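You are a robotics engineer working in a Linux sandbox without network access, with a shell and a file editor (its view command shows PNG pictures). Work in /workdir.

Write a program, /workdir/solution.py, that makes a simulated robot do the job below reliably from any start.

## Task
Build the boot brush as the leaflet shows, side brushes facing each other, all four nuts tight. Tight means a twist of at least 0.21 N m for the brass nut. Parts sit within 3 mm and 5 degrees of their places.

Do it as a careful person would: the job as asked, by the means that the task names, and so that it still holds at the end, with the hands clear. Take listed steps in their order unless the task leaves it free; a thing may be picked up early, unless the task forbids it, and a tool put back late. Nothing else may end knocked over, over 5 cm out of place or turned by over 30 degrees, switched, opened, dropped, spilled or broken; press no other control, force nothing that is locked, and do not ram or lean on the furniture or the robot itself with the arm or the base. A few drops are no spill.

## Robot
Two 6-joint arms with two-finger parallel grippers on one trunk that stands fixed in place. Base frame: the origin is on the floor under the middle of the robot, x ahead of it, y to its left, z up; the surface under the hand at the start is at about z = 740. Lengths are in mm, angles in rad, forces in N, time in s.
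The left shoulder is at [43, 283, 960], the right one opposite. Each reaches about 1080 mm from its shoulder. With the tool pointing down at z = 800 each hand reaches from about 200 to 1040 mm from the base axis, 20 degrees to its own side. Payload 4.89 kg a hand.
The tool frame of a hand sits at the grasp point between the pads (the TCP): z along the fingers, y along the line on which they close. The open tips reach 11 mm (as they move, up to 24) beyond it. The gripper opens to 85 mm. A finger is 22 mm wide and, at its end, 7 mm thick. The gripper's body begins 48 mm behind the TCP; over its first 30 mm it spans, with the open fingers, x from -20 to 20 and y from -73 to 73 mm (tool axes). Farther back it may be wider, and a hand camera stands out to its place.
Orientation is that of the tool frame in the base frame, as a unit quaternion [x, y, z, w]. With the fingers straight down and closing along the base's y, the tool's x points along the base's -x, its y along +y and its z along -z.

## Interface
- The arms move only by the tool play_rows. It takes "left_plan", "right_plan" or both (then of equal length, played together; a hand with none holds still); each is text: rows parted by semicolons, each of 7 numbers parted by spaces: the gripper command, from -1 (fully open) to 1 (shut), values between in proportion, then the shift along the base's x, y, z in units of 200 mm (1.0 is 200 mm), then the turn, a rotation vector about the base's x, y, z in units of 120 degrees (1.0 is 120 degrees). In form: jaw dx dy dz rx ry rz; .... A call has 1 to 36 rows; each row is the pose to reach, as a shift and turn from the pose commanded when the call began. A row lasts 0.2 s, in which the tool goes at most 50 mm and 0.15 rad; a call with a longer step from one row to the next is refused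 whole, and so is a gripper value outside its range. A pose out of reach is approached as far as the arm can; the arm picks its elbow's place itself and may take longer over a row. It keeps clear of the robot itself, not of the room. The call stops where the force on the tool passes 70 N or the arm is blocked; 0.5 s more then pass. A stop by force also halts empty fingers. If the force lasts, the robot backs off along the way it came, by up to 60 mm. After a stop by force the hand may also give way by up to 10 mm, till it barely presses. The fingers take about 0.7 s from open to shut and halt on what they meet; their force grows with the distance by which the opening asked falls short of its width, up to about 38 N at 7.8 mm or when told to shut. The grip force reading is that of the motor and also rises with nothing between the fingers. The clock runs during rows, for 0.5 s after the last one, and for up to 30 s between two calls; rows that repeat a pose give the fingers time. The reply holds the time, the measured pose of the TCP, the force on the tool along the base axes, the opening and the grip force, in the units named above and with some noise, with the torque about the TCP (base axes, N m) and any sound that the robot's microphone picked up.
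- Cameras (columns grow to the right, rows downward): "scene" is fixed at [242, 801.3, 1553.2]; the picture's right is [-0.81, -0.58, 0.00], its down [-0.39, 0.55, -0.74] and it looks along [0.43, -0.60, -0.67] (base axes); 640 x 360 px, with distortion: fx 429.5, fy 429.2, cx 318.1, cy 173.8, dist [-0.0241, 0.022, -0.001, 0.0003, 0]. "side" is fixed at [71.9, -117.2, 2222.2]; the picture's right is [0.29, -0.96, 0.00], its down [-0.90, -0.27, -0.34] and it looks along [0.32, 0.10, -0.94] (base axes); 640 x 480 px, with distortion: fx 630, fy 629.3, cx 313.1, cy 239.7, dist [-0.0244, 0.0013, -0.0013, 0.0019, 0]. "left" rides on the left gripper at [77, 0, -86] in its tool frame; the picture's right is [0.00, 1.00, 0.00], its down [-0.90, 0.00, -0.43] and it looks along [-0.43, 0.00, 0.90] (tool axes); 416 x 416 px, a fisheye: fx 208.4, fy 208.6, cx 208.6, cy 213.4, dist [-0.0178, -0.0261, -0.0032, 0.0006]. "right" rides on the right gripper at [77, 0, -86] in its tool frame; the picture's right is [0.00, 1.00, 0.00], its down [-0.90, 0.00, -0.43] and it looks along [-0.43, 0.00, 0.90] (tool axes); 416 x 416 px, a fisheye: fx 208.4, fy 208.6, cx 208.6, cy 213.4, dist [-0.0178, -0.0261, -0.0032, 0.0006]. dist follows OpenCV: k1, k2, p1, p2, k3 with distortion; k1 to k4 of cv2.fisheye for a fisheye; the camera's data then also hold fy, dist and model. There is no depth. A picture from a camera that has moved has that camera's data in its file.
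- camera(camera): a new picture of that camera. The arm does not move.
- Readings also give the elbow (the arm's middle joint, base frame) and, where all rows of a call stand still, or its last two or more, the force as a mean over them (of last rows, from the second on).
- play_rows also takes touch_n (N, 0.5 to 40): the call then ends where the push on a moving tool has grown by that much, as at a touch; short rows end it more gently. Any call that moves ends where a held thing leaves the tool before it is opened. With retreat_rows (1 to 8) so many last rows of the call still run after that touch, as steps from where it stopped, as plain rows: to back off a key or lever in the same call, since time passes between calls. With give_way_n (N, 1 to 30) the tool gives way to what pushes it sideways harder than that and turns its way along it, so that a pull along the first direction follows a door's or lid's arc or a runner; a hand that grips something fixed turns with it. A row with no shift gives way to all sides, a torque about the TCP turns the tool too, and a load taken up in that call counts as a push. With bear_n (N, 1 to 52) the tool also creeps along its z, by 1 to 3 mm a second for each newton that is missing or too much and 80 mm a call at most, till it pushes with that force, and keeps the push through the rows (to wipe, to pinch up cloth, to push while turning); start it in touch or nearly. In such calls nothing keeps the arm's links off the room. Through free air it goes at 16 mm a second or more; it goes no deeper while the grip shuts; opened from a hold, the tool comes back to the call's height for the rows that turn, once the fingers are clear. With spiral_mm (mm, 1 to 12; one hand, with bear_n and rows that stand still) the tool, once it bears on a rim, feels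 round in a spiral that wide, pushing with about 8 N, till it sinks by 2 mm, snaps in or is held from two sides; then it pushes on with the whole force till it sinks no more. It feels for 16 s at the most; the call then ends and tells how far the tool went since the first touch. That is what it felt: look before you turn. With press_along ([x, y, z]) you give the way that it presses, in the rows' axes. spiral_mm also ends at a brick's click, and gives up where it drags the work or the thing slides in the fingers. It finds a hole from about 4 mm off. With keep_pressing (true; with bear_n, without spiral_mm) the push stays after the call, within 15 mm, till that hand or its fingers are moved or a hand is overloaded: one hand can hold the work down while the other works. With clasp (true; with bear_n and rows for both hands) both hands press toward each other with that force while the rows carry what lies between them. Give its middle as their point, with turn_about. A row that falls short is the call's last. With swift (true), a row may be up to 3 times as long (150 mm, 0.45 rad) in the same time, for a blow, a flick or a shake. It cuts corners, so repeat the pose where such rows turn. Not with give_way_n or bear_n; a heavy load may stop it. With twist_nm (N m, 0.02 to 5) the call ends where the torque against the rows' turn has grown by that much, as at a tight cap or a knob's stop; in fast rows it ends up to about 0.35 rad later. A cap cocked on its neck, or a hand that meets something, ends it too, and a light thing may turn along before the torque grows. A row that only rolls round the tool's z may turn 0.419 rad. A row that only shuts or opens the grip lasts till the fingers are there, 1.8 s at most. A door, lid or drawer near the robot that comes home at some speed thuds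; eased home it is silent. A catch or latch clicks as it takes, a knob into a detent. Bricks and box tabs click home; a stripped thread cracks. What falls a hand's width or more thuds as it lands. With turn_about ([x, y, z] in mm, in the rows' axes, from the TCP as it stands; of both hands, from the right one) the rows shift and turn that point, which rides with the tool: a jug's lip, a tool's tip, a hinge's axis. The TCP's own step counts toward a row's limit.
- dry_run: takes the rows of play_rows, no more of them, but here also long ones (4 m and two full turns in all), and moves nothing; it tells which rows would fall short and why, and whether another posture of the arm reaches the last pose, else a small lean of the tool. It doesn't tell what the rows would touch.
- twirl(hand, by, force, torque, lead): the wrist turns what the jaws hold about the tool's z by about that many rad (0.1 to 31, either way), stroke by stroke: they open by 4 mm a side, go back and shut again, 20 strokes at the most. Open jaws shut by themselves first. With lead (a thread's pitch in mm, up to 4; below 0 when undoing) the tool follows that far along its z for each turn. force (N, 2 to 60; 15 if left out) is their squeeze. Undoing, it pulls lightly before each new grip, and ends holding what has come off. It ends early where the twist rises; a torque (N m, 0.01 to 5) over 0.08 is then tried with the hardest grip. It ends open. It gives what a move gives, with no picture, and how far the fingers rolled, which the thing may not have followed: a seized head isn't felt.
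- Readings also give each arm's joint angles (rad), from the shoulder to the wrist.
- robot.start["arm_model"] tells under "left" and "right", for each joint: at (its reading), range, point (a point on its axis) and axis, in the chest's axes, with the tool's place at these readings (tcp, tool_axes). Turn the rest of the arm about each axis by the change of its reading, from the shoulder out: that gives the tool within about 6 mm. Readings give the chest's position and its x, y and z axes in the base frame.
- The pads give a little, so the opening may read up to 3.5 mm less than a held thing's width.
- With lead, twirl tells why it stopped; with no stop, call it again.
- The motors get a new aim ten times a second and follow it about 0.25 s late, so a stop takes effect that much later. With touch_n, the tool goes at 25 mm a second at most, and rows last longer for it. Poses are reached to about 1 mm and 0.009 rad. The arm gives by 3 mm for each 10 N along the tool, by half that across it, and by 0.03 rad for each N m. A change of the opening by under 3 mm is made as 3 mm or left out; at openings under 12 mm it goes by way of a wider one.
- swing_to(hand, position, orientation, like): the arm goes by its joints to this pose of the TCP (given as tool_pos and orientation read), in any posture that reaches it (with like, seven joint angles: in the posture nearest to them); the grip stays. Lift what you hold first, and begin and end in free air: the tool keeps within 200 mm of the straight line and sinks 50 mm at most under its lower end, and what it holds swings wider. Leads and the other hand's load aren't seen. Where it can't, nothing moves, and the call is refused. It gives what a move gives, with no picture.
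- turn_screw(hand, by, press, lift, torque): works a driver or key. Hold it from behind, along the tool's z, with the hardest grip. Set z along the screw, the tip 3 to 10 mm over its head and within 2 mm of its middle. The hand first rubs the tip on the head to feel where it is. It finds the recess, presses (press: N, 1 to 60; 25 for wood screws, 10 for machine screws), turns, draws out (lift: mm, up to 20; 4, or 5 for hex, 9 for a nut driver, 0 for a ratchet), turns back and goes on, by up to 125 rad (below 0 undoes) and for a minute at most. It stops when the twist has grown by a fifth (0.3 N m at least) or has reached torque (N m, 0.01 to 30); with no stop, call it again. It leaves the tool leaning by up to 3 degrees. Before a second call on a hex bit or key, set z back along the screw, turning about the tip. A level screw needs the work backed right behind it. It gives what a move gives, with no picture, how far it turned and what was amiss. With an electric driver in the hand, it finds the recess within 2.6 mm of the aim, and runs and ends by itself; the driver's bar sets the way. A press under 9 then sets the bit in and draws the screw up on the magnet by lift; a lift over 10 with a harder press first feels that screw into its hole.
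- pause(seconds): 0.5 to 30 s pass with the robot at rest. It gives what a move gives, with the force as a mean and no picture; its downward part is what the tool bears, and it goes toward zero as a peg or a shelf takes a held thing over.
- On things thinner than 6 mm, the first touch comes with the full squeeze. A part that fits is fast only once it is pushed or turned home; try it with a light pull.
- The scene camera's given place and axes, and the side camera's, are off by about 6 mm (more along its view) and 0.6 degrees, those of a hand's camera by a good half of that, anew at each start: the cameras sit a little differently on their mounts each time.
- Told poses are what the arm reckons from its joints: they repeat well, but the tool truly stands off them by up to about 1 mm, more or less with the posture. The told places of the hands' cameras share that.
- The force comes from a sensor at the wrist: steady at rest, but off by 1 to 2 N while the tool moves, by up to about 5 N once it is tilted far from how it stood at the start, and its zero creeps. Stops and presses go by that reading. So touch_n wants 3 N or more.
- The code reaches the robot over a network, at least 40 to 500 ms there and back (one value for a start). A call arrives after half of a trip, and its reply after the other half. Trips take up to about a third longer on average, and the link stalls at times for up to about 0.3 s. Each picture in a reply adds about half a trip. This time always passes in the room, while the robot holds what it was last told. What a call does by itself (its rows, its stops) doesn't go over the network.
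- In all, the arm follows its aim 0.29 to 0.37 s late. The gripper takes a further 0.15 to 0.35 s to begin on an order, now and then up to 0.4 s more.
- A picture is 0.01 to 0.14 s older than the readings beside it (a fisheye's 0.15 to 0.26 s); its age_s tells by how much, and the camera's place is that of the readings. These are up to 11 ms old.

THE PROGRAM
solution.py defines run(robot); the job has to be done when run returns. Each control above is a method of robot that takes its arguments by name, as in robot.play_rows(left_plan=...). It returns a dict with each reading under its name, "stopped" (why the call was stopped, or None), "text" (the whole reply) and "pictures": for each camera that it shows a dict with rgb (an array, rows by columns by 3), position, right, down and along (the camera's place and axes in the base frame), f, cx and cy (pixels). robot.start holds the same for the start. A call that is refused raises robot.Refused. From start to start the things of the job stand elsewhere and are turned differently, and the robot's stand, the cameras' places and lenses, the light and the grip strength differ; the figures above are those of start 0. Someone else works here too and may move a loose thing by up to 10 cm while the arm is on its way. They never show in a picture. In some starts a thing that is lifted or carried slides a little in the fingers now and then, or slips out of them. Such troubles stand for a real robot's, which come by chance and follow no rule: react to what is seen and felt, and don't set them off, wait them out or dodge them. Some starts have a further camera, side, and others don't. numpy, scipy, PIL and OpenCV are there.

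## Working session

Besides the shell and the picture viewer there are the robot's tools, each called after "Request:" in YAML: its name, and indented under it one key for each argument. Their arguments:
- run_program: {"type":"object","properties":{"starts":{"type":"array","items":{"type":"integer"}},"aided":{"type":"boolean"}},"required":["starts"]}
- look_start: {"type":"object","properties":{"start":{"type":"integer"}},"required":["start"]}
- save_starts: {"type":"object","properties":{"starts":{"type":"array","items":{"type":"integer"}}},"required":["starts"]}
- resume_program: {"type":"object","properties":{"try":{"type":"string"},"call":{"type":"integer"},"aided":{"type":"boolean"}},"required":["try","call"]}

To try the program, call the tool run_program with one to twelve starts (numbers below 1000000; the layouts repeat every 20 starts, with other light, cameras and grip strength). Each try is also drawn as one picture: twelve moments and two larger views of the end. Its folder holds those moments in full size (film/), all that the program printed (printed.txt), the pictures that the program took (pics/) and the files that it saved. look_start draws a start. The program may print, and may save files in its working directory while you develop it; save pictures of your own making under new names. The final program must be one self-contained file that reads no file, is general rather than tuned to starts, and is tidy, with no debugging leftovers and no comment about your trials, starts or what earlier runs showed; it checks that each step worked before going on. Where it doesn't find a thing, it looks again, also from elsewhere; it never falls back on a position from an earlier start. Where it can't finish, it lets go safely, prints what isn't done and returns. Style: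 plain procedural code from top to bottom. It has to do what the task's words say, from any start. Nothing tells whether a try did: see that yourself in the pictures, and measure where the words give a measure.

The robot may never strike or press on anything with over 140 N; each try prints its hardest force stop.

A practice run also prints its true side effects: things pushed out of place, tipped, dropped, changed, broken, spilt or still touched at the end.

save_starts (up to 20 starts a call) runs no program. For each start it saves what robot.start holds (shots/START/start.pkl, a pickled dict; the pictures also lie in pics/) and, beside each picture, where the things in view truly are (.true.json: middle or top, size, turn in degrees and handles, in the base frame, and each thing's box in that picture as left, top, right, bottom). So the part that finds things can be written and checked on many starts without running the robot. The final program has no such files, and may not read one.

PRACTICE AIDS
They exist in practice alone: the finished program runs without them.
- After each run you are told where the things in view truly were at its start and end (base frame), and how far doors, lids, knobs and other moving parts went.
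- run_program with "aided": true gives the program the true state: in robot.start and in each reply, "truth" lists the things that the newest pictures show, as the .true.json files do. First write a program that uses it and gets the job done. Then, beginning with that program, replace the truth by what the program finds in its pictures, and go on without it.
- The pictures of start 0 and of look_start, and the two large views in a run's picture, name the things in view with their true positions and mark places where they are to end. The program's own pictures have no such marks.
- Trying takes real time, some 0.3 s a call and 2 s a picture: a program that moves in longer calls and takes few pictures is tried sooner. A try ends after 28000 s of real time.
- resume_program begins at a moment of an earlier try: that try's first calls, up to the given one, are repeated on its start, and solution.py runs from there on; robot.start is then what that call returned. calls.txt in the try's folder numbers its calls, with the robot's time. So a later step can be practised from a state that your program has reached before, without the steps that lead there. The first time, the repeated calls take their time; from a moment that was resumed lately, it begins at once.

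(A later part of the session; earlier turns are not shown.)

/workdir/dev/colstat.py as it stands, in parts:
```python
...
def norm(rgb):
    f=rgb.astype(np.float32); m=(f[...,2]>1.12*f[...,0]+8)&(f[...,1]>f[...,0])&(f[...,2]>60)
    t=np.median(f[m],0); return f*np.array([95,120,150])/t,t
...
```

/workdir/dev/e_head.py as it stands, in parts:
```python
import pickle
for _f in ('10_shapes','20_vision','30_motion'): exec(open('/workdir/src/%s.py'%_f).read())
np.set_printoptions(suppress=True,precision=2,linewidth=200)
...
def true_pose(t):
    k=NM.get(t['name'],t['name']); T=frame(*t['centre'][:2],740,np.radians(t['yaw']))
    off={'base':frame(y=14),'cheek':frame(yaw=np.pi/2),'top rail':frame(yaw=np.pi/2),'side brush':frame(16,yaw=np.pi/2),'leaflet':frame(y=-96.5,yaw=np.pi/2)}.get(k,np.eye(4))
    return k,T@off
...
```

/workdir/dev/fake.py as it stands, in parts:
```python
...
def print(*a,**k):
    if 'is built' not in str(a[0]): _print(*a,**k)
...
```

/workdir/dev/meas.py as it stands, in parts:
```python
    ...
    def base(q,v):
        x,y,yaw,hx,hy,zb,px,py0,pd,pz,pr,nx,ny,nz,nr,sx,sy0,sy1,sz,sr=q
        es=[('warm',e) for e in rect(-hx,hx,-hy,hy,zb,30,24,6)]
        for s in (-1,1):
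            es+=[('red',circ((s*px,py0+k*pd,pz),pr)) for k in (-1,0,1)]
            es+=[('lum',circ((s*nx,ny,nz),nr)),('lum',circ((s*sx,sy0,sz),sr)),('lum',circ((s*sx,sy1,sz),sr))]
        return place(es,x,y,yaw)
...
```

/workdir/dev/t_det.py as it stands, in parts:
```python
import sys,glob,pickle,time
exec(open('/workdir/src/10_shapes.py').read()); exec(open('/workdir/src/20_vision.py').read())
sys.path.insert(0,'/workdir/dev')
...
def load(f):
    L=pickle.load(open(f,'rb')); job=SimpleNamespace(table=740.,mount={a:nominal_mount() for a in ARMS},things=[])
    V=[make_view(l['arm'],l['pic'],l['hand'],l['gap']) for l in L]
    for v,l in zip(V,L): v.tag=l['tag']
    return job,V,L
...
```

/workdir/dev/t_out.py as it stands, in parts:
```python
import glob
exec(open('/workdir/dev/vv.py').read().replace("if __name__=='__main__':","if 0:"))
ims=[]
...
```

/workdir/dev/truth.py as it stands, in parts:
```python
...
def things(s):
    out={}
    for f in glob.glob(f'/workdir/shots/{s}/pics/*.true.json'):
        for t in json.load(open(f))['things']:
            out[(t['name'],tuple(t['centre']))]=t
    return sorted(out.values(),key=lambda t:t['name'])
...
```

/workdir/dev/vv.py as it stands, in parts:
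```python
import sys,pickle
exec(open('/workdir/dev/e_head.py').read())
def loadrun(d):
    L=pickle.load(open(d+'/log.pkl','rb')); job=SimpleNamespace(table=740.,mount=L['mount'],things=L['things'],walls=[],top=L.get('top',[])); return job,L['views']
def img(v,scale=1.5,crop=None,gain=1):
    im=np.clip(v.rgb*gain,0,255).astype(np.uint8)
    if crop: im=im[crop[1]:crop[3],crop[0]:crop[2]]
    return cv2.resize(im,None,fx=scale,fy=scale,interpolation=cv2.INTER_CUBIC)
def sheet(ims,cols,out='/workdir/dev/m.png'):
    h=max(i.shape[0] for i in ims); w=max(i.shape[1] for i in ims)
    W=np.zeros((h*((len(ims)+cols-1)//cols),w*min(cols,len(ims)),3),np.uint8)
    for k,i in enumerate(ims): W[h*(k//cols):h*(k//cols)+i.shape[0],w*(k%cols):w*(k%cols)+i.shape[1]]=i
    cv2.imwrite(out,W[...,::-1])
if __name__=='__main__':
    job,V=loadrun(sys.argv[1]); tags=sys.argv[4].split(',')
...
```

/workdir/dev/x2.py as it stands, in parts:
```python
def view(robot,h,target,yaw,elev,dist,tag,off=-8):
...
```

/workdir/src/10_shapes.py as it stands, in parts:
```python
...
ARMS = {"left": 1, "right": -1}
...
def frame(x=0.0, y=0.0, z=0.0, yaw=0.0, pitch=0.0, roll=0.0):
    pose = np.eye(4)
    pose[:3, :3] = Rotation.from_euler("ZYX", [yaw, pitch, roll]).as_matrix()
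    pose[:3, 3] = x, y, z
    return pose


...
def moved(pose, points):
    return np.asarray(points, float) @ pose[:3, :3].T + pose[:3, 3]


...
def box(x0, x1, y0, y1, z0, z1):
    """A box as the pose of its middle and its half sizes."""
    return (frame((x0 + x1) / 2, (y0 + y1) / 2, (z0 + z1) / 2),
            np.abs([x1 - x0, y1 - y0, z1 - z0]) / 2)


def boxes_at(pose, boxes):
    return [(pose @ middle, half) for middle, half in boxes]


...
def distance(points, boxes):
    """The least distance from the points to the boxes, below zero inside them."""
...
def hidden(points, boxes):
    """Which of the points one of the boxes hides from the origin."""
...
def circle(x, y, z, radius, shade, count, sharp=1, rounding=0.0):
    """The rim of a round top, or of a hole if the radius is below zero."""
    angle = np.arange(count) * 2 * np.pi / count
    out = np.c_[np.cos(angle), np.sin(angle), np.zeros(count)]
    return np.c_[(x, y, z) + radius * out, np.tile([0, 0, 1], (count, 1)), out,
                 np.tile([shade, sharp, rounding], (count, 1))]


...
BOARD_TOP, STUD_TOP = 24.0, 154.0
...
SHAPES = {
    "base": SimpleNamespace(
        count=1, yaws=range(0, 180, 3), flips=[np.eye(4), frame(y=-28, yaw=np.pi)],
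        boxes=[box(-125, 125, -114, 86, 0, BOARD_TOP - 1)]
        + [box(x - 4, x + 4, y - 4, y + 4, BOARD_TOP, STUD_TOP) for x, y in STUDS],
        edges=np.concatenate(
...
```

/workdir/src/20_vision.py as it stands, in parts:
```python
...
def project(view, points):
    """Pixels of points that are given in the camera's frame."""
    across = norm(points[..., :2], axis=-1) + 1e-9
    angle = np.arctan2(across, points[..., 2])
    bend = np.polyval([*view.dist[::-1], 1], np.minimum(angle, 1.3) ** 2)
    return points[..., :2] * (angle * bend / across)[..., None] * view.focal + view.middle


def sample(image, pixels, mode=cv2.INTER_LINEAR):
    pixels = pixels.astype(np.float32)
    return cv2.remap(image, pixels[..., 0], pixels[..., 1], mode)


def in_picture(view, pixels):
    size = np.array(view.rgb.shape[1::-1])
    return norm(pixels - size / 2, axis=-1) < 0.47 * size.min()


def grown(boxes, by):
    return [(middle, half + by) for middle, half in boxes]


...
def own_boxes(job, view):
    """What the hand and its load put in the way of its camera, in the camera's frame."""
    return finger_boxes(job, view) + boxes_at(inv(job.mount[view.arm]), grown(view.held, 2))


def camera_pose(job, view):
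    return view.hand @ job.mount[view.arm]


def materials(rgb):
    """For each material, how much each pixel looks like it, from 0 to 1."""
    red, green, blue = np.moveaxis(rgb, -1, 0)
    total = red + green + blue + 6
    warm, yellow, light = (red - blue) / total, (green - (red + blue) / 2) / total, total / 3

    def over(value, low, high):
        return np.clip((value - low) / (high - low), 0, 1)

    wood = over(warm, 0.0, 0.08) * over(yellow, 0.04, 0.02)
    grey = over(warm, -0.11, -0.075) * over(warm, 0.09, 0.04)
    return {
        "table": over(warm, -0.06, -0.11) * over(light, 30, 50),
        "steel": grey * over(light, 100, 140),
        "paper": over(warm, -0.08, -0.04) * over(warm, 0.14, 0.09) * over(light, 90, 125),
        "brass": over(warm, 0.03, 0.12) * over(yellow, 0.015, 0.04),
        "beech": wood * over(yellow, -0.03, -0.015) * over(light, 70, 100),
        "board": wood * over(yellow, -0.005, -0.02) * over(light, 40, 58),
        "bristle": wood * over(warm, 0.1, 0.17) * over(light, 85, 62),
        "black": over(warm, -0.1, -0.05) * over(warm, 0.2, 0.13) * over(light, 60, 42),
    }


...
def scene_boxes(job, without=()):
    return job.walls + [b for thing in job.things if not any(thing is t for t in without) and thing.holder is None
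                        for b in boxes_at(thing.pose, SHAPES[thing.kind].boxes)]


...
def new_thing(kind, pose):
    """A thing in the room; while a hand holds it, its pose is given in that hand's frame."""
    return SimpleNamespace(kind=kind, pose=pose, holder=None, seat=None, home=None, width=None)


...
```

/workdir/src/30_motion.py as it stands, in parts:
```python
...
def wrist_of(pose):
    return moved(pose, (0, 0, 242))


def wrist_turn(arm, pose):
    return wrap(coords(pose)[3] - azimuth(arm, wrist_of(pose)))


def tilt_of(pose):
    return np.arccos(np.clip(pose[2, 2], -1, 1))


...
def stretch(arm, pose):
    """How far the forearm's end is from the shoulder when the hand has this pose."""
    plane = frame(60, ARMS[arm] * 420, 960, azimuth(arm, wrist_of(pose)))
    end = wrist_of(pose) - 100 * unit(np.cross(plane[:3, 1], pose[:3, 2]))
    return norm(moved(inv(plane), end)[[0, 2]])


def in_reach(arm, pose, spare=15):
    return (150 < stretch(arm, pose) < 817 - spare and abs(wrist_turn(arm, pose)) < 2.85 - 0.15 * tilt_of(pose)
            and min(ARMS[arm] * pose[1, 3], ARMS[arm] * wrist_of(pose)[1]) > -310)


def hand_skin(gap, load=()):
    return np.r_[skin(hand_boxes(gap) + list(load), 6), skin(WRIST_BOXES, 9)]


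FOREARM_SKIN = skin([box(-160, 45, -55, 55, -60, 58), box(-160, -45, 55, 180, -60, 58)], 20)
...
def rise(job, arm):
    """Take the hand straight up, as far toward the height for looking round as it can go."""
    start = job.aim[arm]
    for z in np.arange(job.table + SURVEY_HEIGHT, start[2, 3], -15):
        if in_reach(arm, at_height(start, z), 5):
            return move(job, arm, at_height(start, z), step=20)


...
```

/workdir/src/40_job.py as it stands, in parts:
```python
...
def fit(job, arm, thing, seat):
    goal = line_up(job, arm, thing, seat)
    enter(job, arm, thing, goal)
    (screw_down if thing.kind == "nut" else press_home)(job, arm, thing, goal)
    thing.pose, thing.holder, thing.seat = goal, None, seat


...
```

```bash
cd /workdir && python3 - <<'E'
p='src/30_motion.py'; s=open(p).read()
old=s[s.index("def in_reach"):s.index("def hand_skin")]
new='''def in_reach(arm, pose, spare=15):
    """Whether the arm can take this pose, clear of its own shoulder and of the other arm."""
    tilt, ends = tilt_of(pose), np.array([pose[:2, 3], wrist_of(pose)[:2]]) * (1, ARMS[arm])
    return (tilt < 0.96 and 150 + 30 * tilt < stretch(arm, pose) < 817 - spare
            and abs(wrist_turn(arm, pose)) < 2.85 - 0.15 * tilt and (ends > (200, -310)).all()
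            and norm(ends[1] - (60, 420)) > 235 + spare and norm(ends - (60, -420), axis=1).min() > 325 + spare)


'''
s=s.replace(old,new); open(p,'w').write(s)
E
cat > src/25_fallen.py <<'E'


# ---------------------------------------------------------------- finding a part that has fallen
# It may lie in any way, so it is painted over the pictures, piece by piece, till it covers what they show.

def block(x, y0, y1, z0, z1):
    return np.array([(a, b, c) for a in (-x, x) for b in (y0, y1) for c in (z0, z1)], float)


def drum(x, radius, z0, z1):
    return np.concatenate([circle(x, 0, z, radius, 0, 12)[:, :3] for z in (z0, z1)])


# The corners and the material of each convex piece, in their order along the axis that is given first.
PIECES = {
    "sole brush": (2, [(block(55, -18, 18, 0, 14), "beech"), (block(50, -16.5, 16.5, 14, 40), "bristle")]),
    "heel bar": (2, [(drum(x, 3, 0, 0), "hole") for x in (-45, 45)] + [(block(60, -8, 8, 0, 33), "steel")]),
    "cheek": (1, [(block(70, -16, -1, 0, 105), "beech"), (block(70, -1, 16, 0, 45), "beech")]
              + [(block(20, -1, 16, 45, 105) + (x, 0, 0), "beech") for x in (-50, 50)]),
    "side brush": (1, [(block(36, -6, 6, 0, 59), "board"), (block(25, 6, 38, 4, 55), "black")]),
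    "top rail": (2, [(block(70, -16, 16, 0, 8), "steel")]),
    "nut": (2, [(drum(0, 8.5, 0, 6), "brass"), (drum(0, 14.7, 6, 14), "brass")]),
}
CORNERS = {kind: np.concatenate([corners for corners, _ in pieces]) for kind, (_, pieces) in PIECES.items()}
LIES = [frame(roll=quarters * np.pi / 2) for quarters in range(4)] + [frame(pitch=s * np.pi / 2) for s in (-1, 1)]
PATCH = np.meshgrid(*[np.arange(-125, 126, 1.25)] * 2)


def middle_of(kind):
    return (CORNERS[kind].min(0) + CORNERS[kind].max(0)) / 2


def laid(kind, turn, x, y, z):
    """The part's pose when it is turned so, with its middle over x, y and its lowest point at z."""
    pose = turn @ frame(*-middle_of(kind))
    return frame(x - turn[0, 3], y - turn[1, 3], z - moved(pose, CORNERS[kind])[:, 2].min()) @ pose


def stare(job, view, thing):
    """Redraw a view as if the camera were aimed at the thing. Returns that camera, its range and,
    for each material, how far each spot speaks for or against a part of it being there."""
    into = inv(camera_pose(job, view))
    sight, aim = moved(into @ thing.pose, middle_of(thing.kind)), np.eye(4)
    aim[:3, :3] = Rotation.align_vectors([sight], [(0, 0, 1)])[0].as_matrix()
    rays = moved(aim, np.dstack([*PATCH, np.full(PATCH[0].shape, norm(sight))]))
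    pixels = project(view, rays)
    like = materials(sample(cv2.GaussianBlur(view.rgb, (0, 0), 0.5), pixels))

    def meets(boxes):
        return hidden(4 * rays.reshape(-1, 3), boxes).reshape(rays.shape[:2])

    board, *studs = boxes_at(into @ job.base.pose, grown(SHAPES["base"].boxes, 2))
    known = own_boxes(job, view) + studs + boxes_at(into, grown(scene_boxes(job, [thing, job.base]), 1.5))
    open_view = in_picture(view, pixels) & ~meets(known)
    on_table = open_view & meets(boxes_at(into, job.top)) & ~meets([board])
    on_board = open_view & meets(boxes_at(into @ job.base.pose, [box(-120, 120, -109, 81, 22, 23)]))
    signs = {name: on_table * ((1 - like["table"]) * (0.4 + 0.6 * like[name]) - like["table"])
             + on_board * (like[name] - like["board"]) for _, name in PIECES[thing.kind][1]}
    signs["hole"] = 3.0 * open_view * like["hole"]
    return inv(aim) @ into, norm(sight), {name: sign.astype(np.float32) for name, sign in signs.items()}


def cover(stares, kind, pose):
    """The area in mm2 that speaks for the part having this pose, less what speaks against it, as a mean of the views."""
    axis, pieces = PIECES[kind]
    total = 0.0
    for into, reach, signs in stares:
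        canvas, seen = np.zeros(PATCH[0].shape, np.uint8), into @ pose
        backward = (seen[:3, axis] @ seen[:3, 3]) > 0
        for number, (corners, name) in sorted(enumerate(pieces, 1), key=lambda piece: piece[0], reverse=bool(backward)):
            points = moved(seen, corners)
            spots = ((points[:, :2] * reach / points[:, 2:] + 125) * 16 / 1.25).astype(np.int32)
            if name == "steel":
                cv2.fillConvexPoly(canvas, cv2.convexHull(spots), 0, shift=4)
                spots = spots[np.argsort(corners @ pose[2, :3])[-4:]]
            cv2.fillConvexPoly(canvas, cv2.convexHull(spots), number, shift=4)
        total += sum(signs[name][canvas == number].sum() for number, (_, name) in enumerate(pieces, 1))
    return total * 1.25 ** 2 / len(stares)


def nudge(stares, kind, pose, free, steps):
    """Shift and turn the pose while that makes it cover more. free: 3 keeps it level, 6 lets it lean and rise."""
    arm = norm(np.ptp(CORNERS[kind], axis=0)) / 2
    turn = pose @ frame(*middle_of(kind))
    x = np.array([*turn[:2, 3], 0, moved(pose, CORNERS[kind])[:, 2].min(), 0, 0])

    def posed(at):
        return laid(kind, frame(0, 0, 0, *at[[2, 4, 5]] / arm) @ turn, *at[[0, 1, 3]])

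    best = cover(stares, kind, pose)
    for step in steps:
        for _ in range(8):
            before = best
            for shift in np.r_[np.eye(6)[:free], -np.eye(6)[:free]] * step:
                score = cover(stares, kind, posed(x + shift))
                if score > best:
                    best, x = score, x + shift
            if best == before:
                break
    return best, posed(x)


def fit_fallen(job, views, thing):
    """How a part lies that is near the thing's pose. Returns the area that speaks for it, and the pose."""
    kind, stares = thing.kind, [stare(job, view, thing) for view in views]
    x, y, _ = moved(thing.pose, middle_of(kind))
    ground = job.table + BOARD_TOP * (distance(np.array([[x, y, job.table + 9]]), boxes_at(job.base.pose, SHAPES["base"].boxes)) < 0)
    level = []
    for lie in LIES:
        poses = [laid(kind, frame(yaw=yaw) @ lie, x, y, ground) for yaw in np.arange(24) * np.pi / 12]
        best = np.argmax([cover(stares, kind, pose) for pose in poses])
        level += [nudge(stares, kind, poses[(best + k) % 24], 3, (8, 3)) for k in (0, 6, 12, 18)]
    fits = []
    for _, pose in sorted(level, key=lambda fit: -fit[0])[:6]:
        fits.append(nudge(stares, kind, pose, 3, (1.5, 0.6)))
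        score, pose = nudge(stares, kind, pose, 6, (5, 2, 0.8))
        fits.append((0.95 * score, pose))
    thing.fits = fits
    return max(fits, key=lambda fit: fit[0])
E
python3 - <<'E'
p='/workdir/src/20_vision.py'; s=open(p).read()
s=s.replace('''        "black": over(warm, -0.1, -0.05) * over(warm, 0.2, 0.13) * over(light, 60, 42),
''','''        "black": over(warm, -0.1, -0.05) * over(warm, 0.2, 0.13) * over(light, 60, 42),
        "hole": over(light, 60, 35),
''')
open(p,'w').write(s)
p='/workdir/dev/e_head.py'; s=open(p).read()
s=s.replace("('10_shapes','20_vision','30_motion')","('10_shapes','20_vision','25_fallen','30_motion')")
open(p,'w').write(s)
E
cat > dev/t_fall.py <<'E'
import sys,time,copy
A=sys.argv
exec(open('/workdir/dev/vv.py').read().replace("if __name__=='__main__':","if 0:"))
F=pickle.load(open('/workdir/dev/fell.pkl','rb'))
def draw(job,v,kind,pose,half=80,size=210):
    if kind=='nut': half=30
    P=inv(camera_pose(job,v))@pose; c=project(v,moved(P,middle_of(kind))); x0,y0=np.clip((c-half).astype(int),0,416-2*half); sc=size/2/half
    im=img(v,sc,(x0,y0,x0+2*half,y0+2*half),1.2)
    for k,(corners,name) in enumerate(PIECES[kind][1]):
        px=(project(v,moved(P,corners))-[x0,y0]+.5)*sc-.5
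        cv2.polylines(im,[cv2.convexHull((px*16).astype(np.int32))],True,[(0,255,0),(255,0,0),(255,255,0),(255,255,0)][k],1,cv2.LINE_AA,4)
    return im
if __name__=='__main__':
  ims=[]; rng=np.random.default_rng(0); OUT={}
  for run in A[1].split(','):
    d='runs/017_start'+run; job,V=loadrun('/workdir/'+d); est={}
    for v in V: v.rgb=v.rgb.astype(np.float32)
    for n,(dd,k,c,yaw,tilt,z,ids) in enumerate(F):
        if dd!=d: continue
        vs=[V[i] for i in ids]; job.things=copy.deepcopy(vs[0].things); job.base=job.things[0]
        i=min([i for i,t in enumerate(job.things) if t.kind==k],key=lambda i:norm(job.things[i].pose[:2,3]-c[:2]))
        for j,P in est.items():
            if j!=i: job.things[j].pose=P
        t=job.things[i]; t.pose=laid(k,frame(),*(c[:2]+rng.uniform(-10,10,2)),740); t0=time.time()
        sc,P=fit_fallen(job,vs,t); est[i]=P; OUT[n]=(i,P)
        if len(A)>2 and k not in A[2].split(','): continue
        alt=[(s,p) for s,p in t.fits if Rotation.from_matrix((inv(P)@p)[:3,:3]).magnitude()>.6 and abs(p[2,2]-P[2,2])+abs(p[2,1]-P[2,1])*(k in('cheek','side brush'))+(1-p[:3,2]@P[:3,2])>.5]
        print(n,k,'err',(moved(P,middle_of(k))-c).round(1),'tilt',tilt,'%.0f'%np.degrees(tilt_of(P)),'up',P[2,:3].round(1),'sc %.0f'%sc,'lv/fr %.2f'%(max(s for s,p in t.fits[1::2])/.95/max(s for s,p in t.fits[::2])),'alt %.3f'%(max([s for s,p in alt]+[0])/sc),'%.0fs'%(time.time()-t0),flush=True)
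        for v in vs[:3]:
            im=draw(job,v,k,P); cv2.putText(im,str(n),(4,16),0,.6,(255,255,0),2); ims.append(im)
  sheet(ims,6,'/workdir/dev/m%s.png'%A[1][0])
E
(python3 dev/t_fall.py 0 > /tmp/a.txt 2>&1 &  python3 dev/t_fall.py 4 > /tmp/b.txt 2>&1; wait); cat /tmp/a.txt /tmp/b.txt
```

```text
0 nut err [-0.3  0.4 -3.2] tilt 180 2 up [0. 0. 1.] sc 612 lv/fr 1.05 alt 0.999 1s
1 heel bar err [-0.3  1.3  0. ] tilt 90 90 up [0. 1. 0.] sc 3296 lv/fr 1.00 alt 0.995 2s
2 cheek err [-0.6 -0.7  0.5] tilt 180 180 up [ 0.  0. -1.] sc 7684 lv/fr 1.00 alt 0.952 2s
3 sole brush err [0.6 0.2 0. ] tilt 180 180 up [ 0.  0. -1.] sc 3743 lv/fr 1.05 alt 0.691 2s
4 side brush err [ 0.9  0.7 -1.4] tilt 90 91 up [ 0.3  1.  -0. ] sc 3041 lv/fr 1.17 alt 1.000 2s
5 nut err [ 1.3 -1.9  7.7] tilt 0 90 up [0. 1. 0.] sc 0 lv/fr 1.00 alt 0.000 1s
6 cheek err [ 0.  -0.7  0. ] tilt 90 90 up [ 0. -1. -0.] sc 11574 lv/fr 1.00 alt 0.994 2s
7 side brush err [-0.6  0.5 -2.1] tilt 90 89 up [ 1.  -0.3  0. ] sc 2641 lv/fr 1.26 alt 1.000 2s
8 top rail err [0.2 0.3 0. ] tilt 0 0 up [0. 0. 1.] sc 3788 lv/fr 1.00 alt 0.906 1s
9 nut err [-0.3  0.4  1.4] tilt 0 4 up [0.1 0.  1. ] sc 4 lv/fr 1.24 alt 0.679 1s
10 heel bar err [0.3 0.4 0. ] tilt 90 90 up [0. 1. 0.] sc 3312 lv/fr 1.01 alt 0.995 2s
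11 cheek err [0.7 0.3 0. ] tilt 90 90 up [0. 1. 0.] sc 10452 lv/fr 1.00 alt 0.987 2s
12 sole brush err [0.6 0.5 0. ] tilt 0 0 up [0. 0. 1.] sc 4274 lv/fr 1.02 alt 0.784 2s
13 side brush err [ 1.9  1.7 -2. ] tilt 67 113 up [ 0.2  0.9 -0.4] sc 2815 lv/fr 1.41 alt 1.000 2s
14 nut err [0.5 0.3 3. ] tilt 180 180 up [ 0.  0. -1.] sc 612 lv/fr 1.07 alt 0.990 1s
15 cheek err [0.  0.2 0. ] tilt 90 90 up [1. 0. 0.] sc 5860 lv/fr 1.00 alt 0.988 2s
16 sole brush err [0.4 0.7 0. ] tilt 94 90 up [0. 1. 0.] sc 4086 lv/fr 1.03 alt 0.761 2s
17 side brush err [-0.1 -0.7  0. ] tilt 90 90 up [ 0. -1. -0.] sc 3861 lv/fr 1.00 alt 1.000 2s
18 top rail err [0.4 1.6 0. ] tilt 180 0 up [0. 0. 1.] sc 3761 lv/fr 1.00 alt 1.000 1s
```

View /workdir/dev/m0.png

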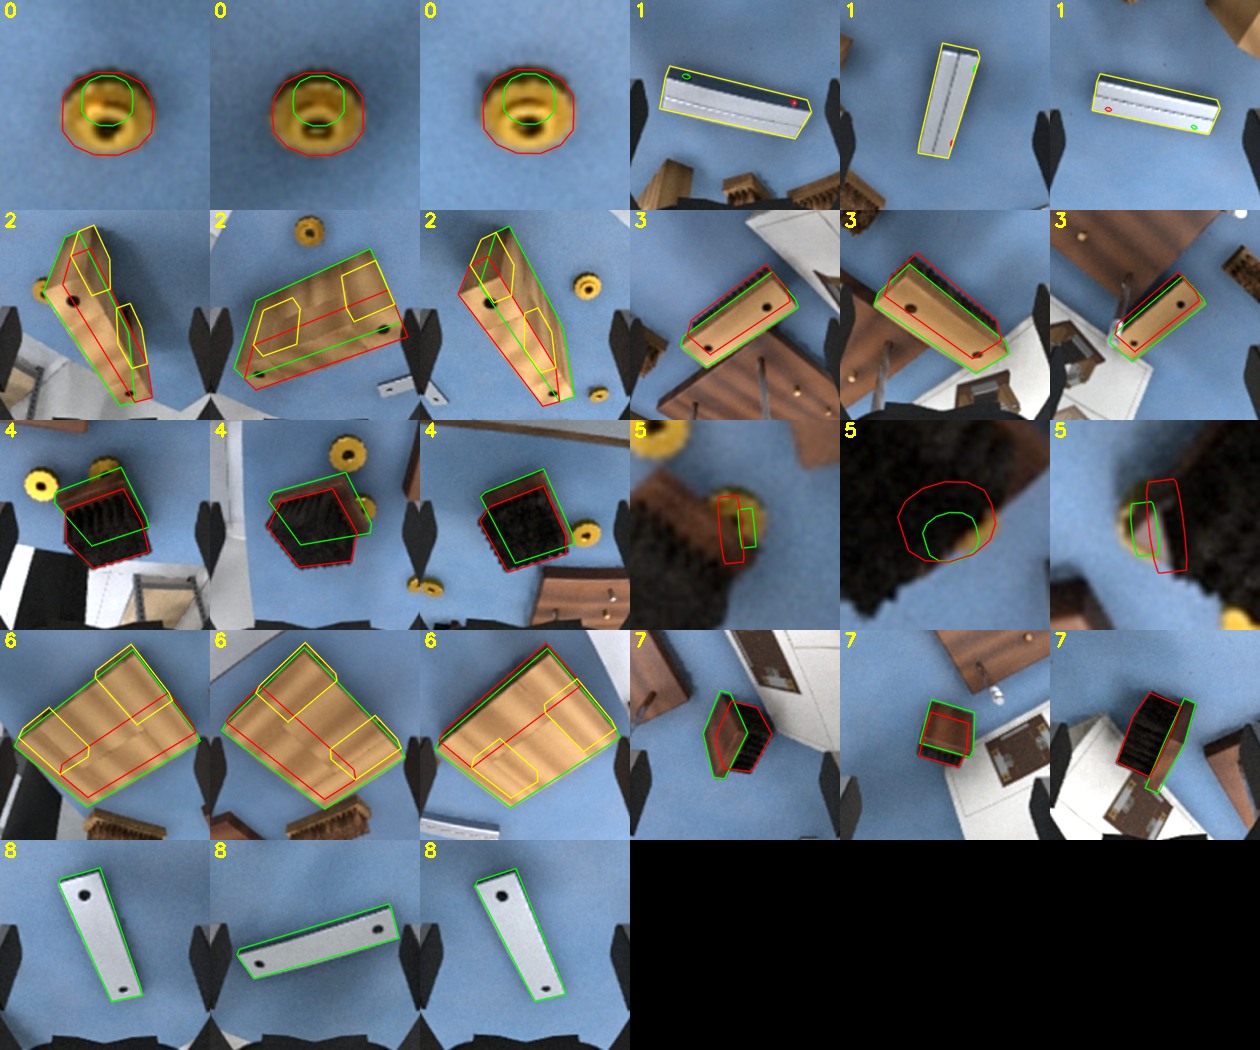

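View /workdir/dev/m4.png

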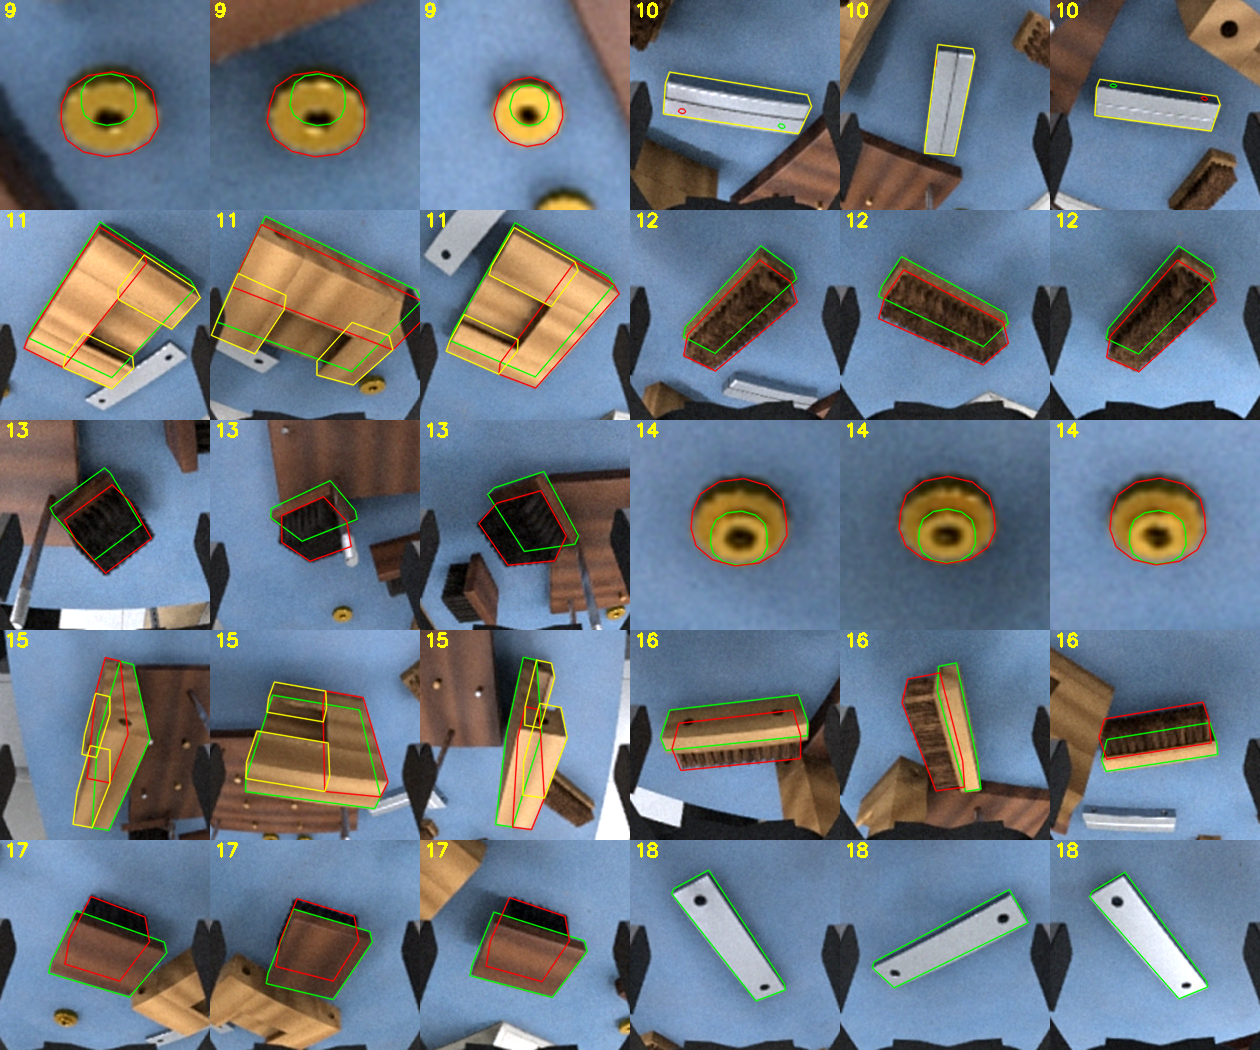

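```bash
cd /workdir && cat > dev/t_nut.py <<'E'
__name__='m'
exec(open('/workdir/dev/t_fall.py').read())
S=[];C={}
for n,(d,k,c,yaw,tilt,z,ids) in enumerate(F):
    if k!='nut' or n in(5,): continue
    if d not in C: C[d]=loadrun(d)
    job,V=C[d]; vs=[V[i] for i in ids]
    for v in vs: v.rgb=v.rgb.astype(np.float32)
    job.things=[t for t in copy.deepcopy(vs[0].things) if not(t.kind=='nut' and norm(t.pose[:2,3]-c[:2])<15)]; job.base=job.things[0]
    t=new_thing('nut',laid('nut',frame(),*c[:2],740)); st=[stare(job,v,t) for v in vs]
    res=[]
    for lo in (3,4,5,6,7):
      for hi in (12,13,14,15):
        for r in (14,14.7):
            PIECES['nut']=(2,[(drum(0,8.5,0,14),'brass'),(drum(0,r,lo,hi),'brass')])
            res.append((nudge(st,'nut',laid('nut',frame(roll=np.radians(tilt)),*c[:2],740),2,(1,.4))[0],lo,hi,r))
    print(n,tilt,[('%.0f'%a,*b) for a,*b in sorted(res,reverse=True)[:4]])
E
python3 dev/t_nut.py
```

```text
0 180 [('649', 3, 12, 14.7), ('648', 3, 13, 14.7), ('642', 4, 12, 14.7), ('641', 4, 13, 14.7)]
9 0 [('680', 5, 15, 14.7), ('679', 4, 15, 14.7), ('677', 6, 15, 14.7), ('673', 5, 14, 14.7)]
14 180 [('647', 3, 12, 14.7), ('643', 3, 13, 14.7), ('640', 4, 12, 14.7), ('635', 4, 13, 14.7)]
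19 180 [('646', 3, 12, 14.7), ('643', 3, 13, 14.7), ('638', 4, 12, 14.7), ('635', 4, 13, 14.7)]
24 180 [('653', 3, 12, 14.7), ('646', 4, 12, 14.7), ('644', 3, 13, 14.7), ('636', 5, 12, 14.7)]
33 180 [('614', 3, 12, 14.7), ('614', 3, 13, 14.7), ('608', 4, 13, 14.7), ('608', 4, 12, 14.7)]
38 0 [('688', 5, 15, 14.7), ('688', 6, 15, 14.7), ('684', 4, 15, 14.7), ('684', 7, 15, 14.7)]
43 0 [('378', 5, 15, 14.7), ('377', 4, 15, 14.7), ('376', 6, 15, 14.7), ('375', 3, 15, 14.7)]
```

```bash
cd /workdir; ls; wc -l src/*.py dev/*.py; cat dev/build.sh; cat src/10_shapes.py
```

```text
dev
pics
runs
shots
solution.py
src
start0
   223 src/10_shapes.py
   362 src/20_vision.py
   119 src/25_fallen.py
   238 src/30_motion.py
   411 src/40_job.py
    12 dev/at.py
    39 dev/ba1.py
    45 dev/ba_base.py
    29 dev/cam.py
    39 dev/collect.py
    31 dev/colstat.py
    29 dev/e_head.py
    81 dev/fake.py
    43 dev/h_drop.py
    27 dev/h_dry.py
    26 dev/lib0.py
    75 dev/meas.py
    15 dev/meas2.py
    30 dev/meas3.py
    14 dev/mont.py
    10 dev/pv.py
    13 dev/slips.py
    23 dev/sv.py
    10 dev/t_b2.py
    21 dev/t_block.py
    31 dev/t_det.py
    31 dev/t_fall.py
    21 dev/t_find.py
    14 dev/t_find2.py
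    30 dev/t_fit.py
    21 dev/t_fit2.py
    20 dev/t_leaf.py
    15 dev/t_leaf2.py
    20 dev/t_match.py
    17 dev/t_nut.py
    13 dev/t_out.py
    13 dev/truth.py
  1077 dev/v1_solution.py
    11 dev/vl.py
    28 dev/vv.py
   102 dev/wrap.py
    21 dev/x1.py
    50 dev/x2.py
    29 dev/x3.py
    23 dev/x4.py
  3552 total
cd /workdir; cat src/*.py > solution.py; [ "$1" = final ] || cat dev/wrap.py >> solution.py; python3 -c "exec(open('/workdir/solution.py').read())" && wc -l solution.py
"""Build the boot brush: sole brushes, heel bar, cheeks, side brushes, top rails, nuts.

Poses are 4 x 4 matrices in mm. A part's frame sits under its middle, x along its
length and z up. A hand's frame sits at the TCP, z up the wrist, y along the closing
line and x away from the camera, so that a hand pointing down has only a heading.
"""
from types import SimpleNamespace

import cv2
import numpy as np
from numpy.linalg import inv, norm
from scipy.ndimage import gaussian_filter1d
from scipy.spatial.transform import Rotation

ARMS = {"left": 1, "right": -1}
TABLE_COLOUR = np.array([95.0, 120.0, 150.0])
RED, WARM, WHITE, UNBLUE = range(4)


# ---------------------------------------------------------------- geometry

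def frame(x=0.0, y=0.0, z=0.0, yaw=0.0, pitch=0.0, roll=0.0):
    pose = np.eye(4)
    pose[:3, :3] = Rotation.from_euler("ZYX", [yaw, pitch, roll]).as_matrix()
    pose[:3, 3] = x, y, z
    return pose


def coords(pose):
    """The arguments of frame() that give this pose."""
    return np.r_[pose[:3, 3], Rotation.from_matrix(pose[:3, :3]).as_euler("ZYX")]


def moved(pose, points):
    return np.asarray(points, float) @ pose[:3, :3].T + pose[:3, 3]


def raised(pose, height):
    return frame(z=height) @ pose


def wrap(angle):
    return (angle + np.pi) % (2 * np.pi) - np.pi


def unit(vectors):
    return vectors / (norm(vectors, axis=-1, keepdims=True) + 1e-12)


def box(x0, x1, y0, y1, z0, z1):
    """A box as the pose of its middle and its half sizes."""
    return (frame((x0 + x1) / 2, (y0 + y1) / 2, (z0 + z1) / 2),
            np.abs([x1 - x0, y1 - y0, z1 - z0]) / 2)


def boxes_at(pose, boxes):
    return [(pose @ middle, half) for middle, half in boxes]


def skin(boxes, spacing):
    """Points all over the surfaces of the boxes."""
    points = []
    for middle, half in boxes:
        axes = [np.linspace(-h, h, int(np.ceil(2 * h / spacing)) + 1) for h in half]
        grid = np.stack(np.meshgrid(*axes), -1).reshape(-1, 3)
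        points.append(moved(middle, grid[(np.abs(grid) > half - 1e-6).any(1)]))
    return np.concatenate(points)


def distance(points, boxes):
    """The least distance from the points to the boxes, below zero inside them."""
    least = np.inf
    for middle, half in boxes:
        out = np.abs((points - middle[:3, 3]) @ middle[:3, :3]) - half
        least = min(least, (norm(np.maximum(out, 0), axis=1) + np.minimum(out.max(1), 0)).min())
    return least


def hidden(points, boxes):
    """Which of the points one of the boxes hides from the origin."""
    blocked = np.zeros(len(points), bool)
    for middle, half in boxes:
        eye = -middle[:3, 3] @ middle[:3, :3]
        ray = points @ middle[:3, :3] + 1e-9
        a, b = (-half - eye) / ray, (half - eye) / ray
        enter, leave = np.minimum(a, b).max(1), np.maximum(a, b).min(1)
        blocked |= (enter < leave) & (enter < 1) & (leave > 0)
    return blocked


# ---------------------------------------------------------------- shapes
# An edge sample is a row: its point, the normals of the two faces that meet there, the
# shade that falls off outward, 1 if it also shows where both faces are in view, and the
# radius to which it is rounded.

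def line(start, end, face, side, shade, sharp=0, rounding=0.0, spacing=3.0):
    start, end = np.array(start, float), np.array(end, float)
    length, trim = norm(end - start), 1.3 + rounding
    count = max(2, int(length / spacing))
    along = np.linspace(trim, length - trim, count)[:, None] / length
    return np.c_[start + (end - start) * along, np.tile([*face, *side, shade, sharp, rounding], (count, 1))]


def outline(corners, z, shade, **options):
    """The edge of a top face whose corners run counter-clockwise."""
    rows = []
    for a, b in zip(corners, corners[1:] + corners[:1]):
        side = unit(np.array([b[1] - a[1], a[0] - b[0], 0.0]))
        rows.append(line((*a, z), (*b, z), (0, 0, 1), side, shade, **options))
    return np.concatenate(rows)


def rectangle(x0, x1, y0, y1):
    return [(x0, y0), (x1, y0), (x1, y1), (x0, y1)]


def circle(x, y, z, radius, shade, count, sharp=1, rounding=0.0):
    """The rim of a round top, or of a hole if the radius is below zero."""
    angle = np.arange(count) * 2 * np.pi / count
    out = np.c_[np.cos(angle), np.sin(angle), np.zeros(count)]
    return np.c_[(x, y, z) + radius * out, np.tile([0, 0, 1], (count, 1)), out,
                 np.tile([shade, sharp, rounding], (count, 1))]


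def skirt(corners, low, high, **options):
    """The lower and the upright edges of a wooden block, which show against the table."""
    rows = []
    for a, b, c in zip(corners, corners[1:] + corners[:1], corners[2:] + corners[:2]):
        face, side = (unit(np.array([q[1] - p[1], p[0] - q[0], 0.0])) for p, q in ((a, b), (b, c)))
        rows += [line((*a, low), (*b, low), face, (0, 0, -1), UNBLUE, **options),
                 line((*b, low), (*b, high), face, side, UNBLUE, **options)]
    return np.concatenate(rows)


BOARD_TOP, STUD_TOP = 24.0, 154.0
BOARD = rectangle(-125.4, 125.4, -114.4, 86.4)
STUDS = [(x, y) for x in (-100, 100) for y in (-55, 55)]
PEGS = [(x, y) for x in (-35, 35) for y in (-52, 0, 52)]
PINS = [(x, -97) for x in (-45, 45)]
CHEEK_TOP = [(-70, -16), (70, -16), (70, 16), (30, 16), (30, 12), (36.5, 12), (36.5, -1),
             (-36.5, -1), (-36.5, 12), (-30, 12), (-30, 16), (-70, 16)]

# boxes: the solid shape. edges: what is matched in pictures. faces: what shows from
# above, as a material, a rectangle and a height. count: how many the kit holds.
SHAPES = {
    "base": SimpleNamespace(
        count=1, yaws=range(0, 180, 3), flips=[np.eye(4), frame(y=-28, yaw=np.pi)],
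        boxes=[box(-125, 125, -114, 86, 0, BOARD_TOP - 1)]
        + [box(x - 4, x + 4, y - 4, y + 4, BOARD_TOP, STUD_TOP) for x, y in STUDS],
        edges=np.concatenate(
            [outline(BOARD, 22.2, UNBLUE, rounding=1.6, spacing=5), skirt(BOARD, 2.3, 22, rounding=5, spacing=5)]
            + [circle(x, y, 34.3, 3.4, RED, 12) for x, y in PEGS]
            + [circle(x, y, 38.6, 2.6, WHITE, 10) for x, y in PINS]
            + [circle(x, y, 154.8, 3.35, WHITE, 24, 0, 1.9) for x, y in STUDS]),
        faces=[("board", (-125, 125, -114, 86), BOARD_TOP)]),
    "sole brush": SimpleNamespace(
        count=3, yaws=range(0, 180, 5), flips=[np.eye(4)],
        boxes=[box(-55, 55, -18, 18, 0, 14), box(-50, 50, -16.5, 16.5, 14, 40)],
        edges=np.r_[outline(rectangle(-55, 55, -18, 18), 14, UNBLUE, spacing=1.5),
                    skirt(rectangle(-55, 55, -18, 18), 0, 14, spacing=1.5)],
        faces=[("bristle", (-53, 53, -16, 16), 39)]),
    "heel bar": SimpleNamespace(
        count=1, yaws=range(0, 180, 4), flips=[np.eye(4)],
        boxes=[box(-60, 60, -8, 8, 0, 33)],
        edges=outline(rectangle(-59.4, 59.4, -7.5, 7.5), 33.2, WHITE, sharp=1, spacing=1.5),
        faces=[("steel", (-60, 60, -8, 8), 33)]),
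    "cheek": SimpleNamespace(
        count=2, yaws=range(0, 360, 5), flips=[np.eye(4), frame(yaw=np.pi)],
        boxes=[box(-70, 70, -16, -1, 0, 105), box(-70, 70, -16, 16, 0, 45),
               box(-70, -36.5, -16, 16, 0, 105), box(36.5, 70, -16, 16, 0, 105),
               box(-70, -30, 12, 16, 0, 105), box(30, 70, 12, 16, 0, 105)],
        edges=np.concatenate([outline(CHEEK_TOP, 105, RED, sharp=1), skirt(rectangle(-70, 70, -16, 16), 0, 105)]
                             + [circle(x, 0, 105, -4.7, RED, 20) for x in (-55, 55)]),
        faces=[("beech", (-70, 70, -16, -1), 105), ("beech", (-70, -34, -1, 16), 105),
               ("beech", (34, 70, -1, 16), 105)]),
    "side brush": SimpleNamespace(
        count=2, yaws=range(0, 360, 6), flips=[np.eye(4)],
        boxes=[box(-36, 36, -6, 6, 0, 59), box(-25, 25, 6, 38, 4, 55)],
        edges=np.r_[outline(rectangle(-36, 36, -6, 6), 59, WARM, rounding=1, spacing=2),
                    skirt(rectangle(-36, 36, -6, 6), 0, 59, rounding=1, spacing=2)],
        faces=[("board", (-36, 36, -6, 6), 59), ("black", (-25, 25, 6, 38), 55)]),
    "top rail": SimpleNamespace(
        count=2, yaws=range(0, 180, 4), flips=[np.eye(4)],
        boxes=[box(-70, 70, -16, 16, 0, 8)],
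        edges=np.concatenate([outline(rectangle(-70, 70, -16, 16), 8, WHITE, sharp=1)]
                             + [circle(x, 0, 8, -4.8, WHITE, 20) for x in (-55, 55)]),
        faces=[("steel", (-70, 70, -16, 16), 8)]),
    "nut": SimpleNamespace(
        count=4, yaws=[0], flips=[np.eye(4)],
        boxes=[box(-14, 14, -5, 5, 0, 14), box(-5, 5, -14, 14, 0, 14), box(-10, 10, -10, 10, 0, 14)],
        edges=np.r_[circle(0, 0, 14, 14.2, WARM, 32), circle(0, 0, 14, -4.5, RED, 24)],
        faces=[("brass", (-13, 13, -13, 13), 14)]),
    "leaflet": SimpleNamespace(
        count=1, yaws=range(-30, 31, 2), flips=[np.eye(4)],
        boxes=[(frame(70, 0, 132, pitch=-1.082) @ frame(z=-10), np.array([150.0, 212.0, 11.0])),
               box(105, 195, -212, 212, 0, 190)],
        edges=np.concatenate(
            [line((0, -210, 1), (0, 210, 1), (-0.883, 0, 0.469), (-0.469, 0, -0.883), RED, 1, spacing=10)]
            + [line((0, s * 210, 1), (70, s * 210, 132), (-0.883, 0, 0.469), (0, s, 0), RED, 1, spacing=10)
               for s in (-1, 1)]),
        faces=[("paper", (0, 30, -210, 210), 28), ("table", (-18, -2, -210, 210), 0),
               ("table", (0, 50, 212, 230), 0), ("table", (0, 50, -230, -212), 0)]),
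}


def tip_reach(gap):
    """How far the finger tips reach beyond the TCP at this opening."""
    return np.sqrt(57.5 ** 2 - (gap / 2 - 5.7) ** 2) - 33.0


def hand_boxes(gap):
    """The fingers, their links and the gripper's body, in the hand's frame."""
    tip, y = -tip_reach(gap), gap / 2
    boxes = [box(-22, 22, -45, 45, 46, 110)]
    for s in (-1, 1):
        boxes += [box(-11, 11, s * y, s * (y + 7.5), tip, tip + 38),
                  box(-8, 8, s * y, s * (y + 14), tip + 8, tip + 38),
                  box(-20, 20, s * (y + 1), s * (y + 32), tip + 35, tip + 60),
                  box(-20, 20, s * min(y + 1, 14), s * max(y + 32, 66), tip + 52, 85)]
    return boxes


WRIST_BOXES = [box(-93, -62, -16, 16, 74, 115), box(-62, -40, -8, 8, 90, 140), box(-45, 45, -45, 45, 100, 290)]
```

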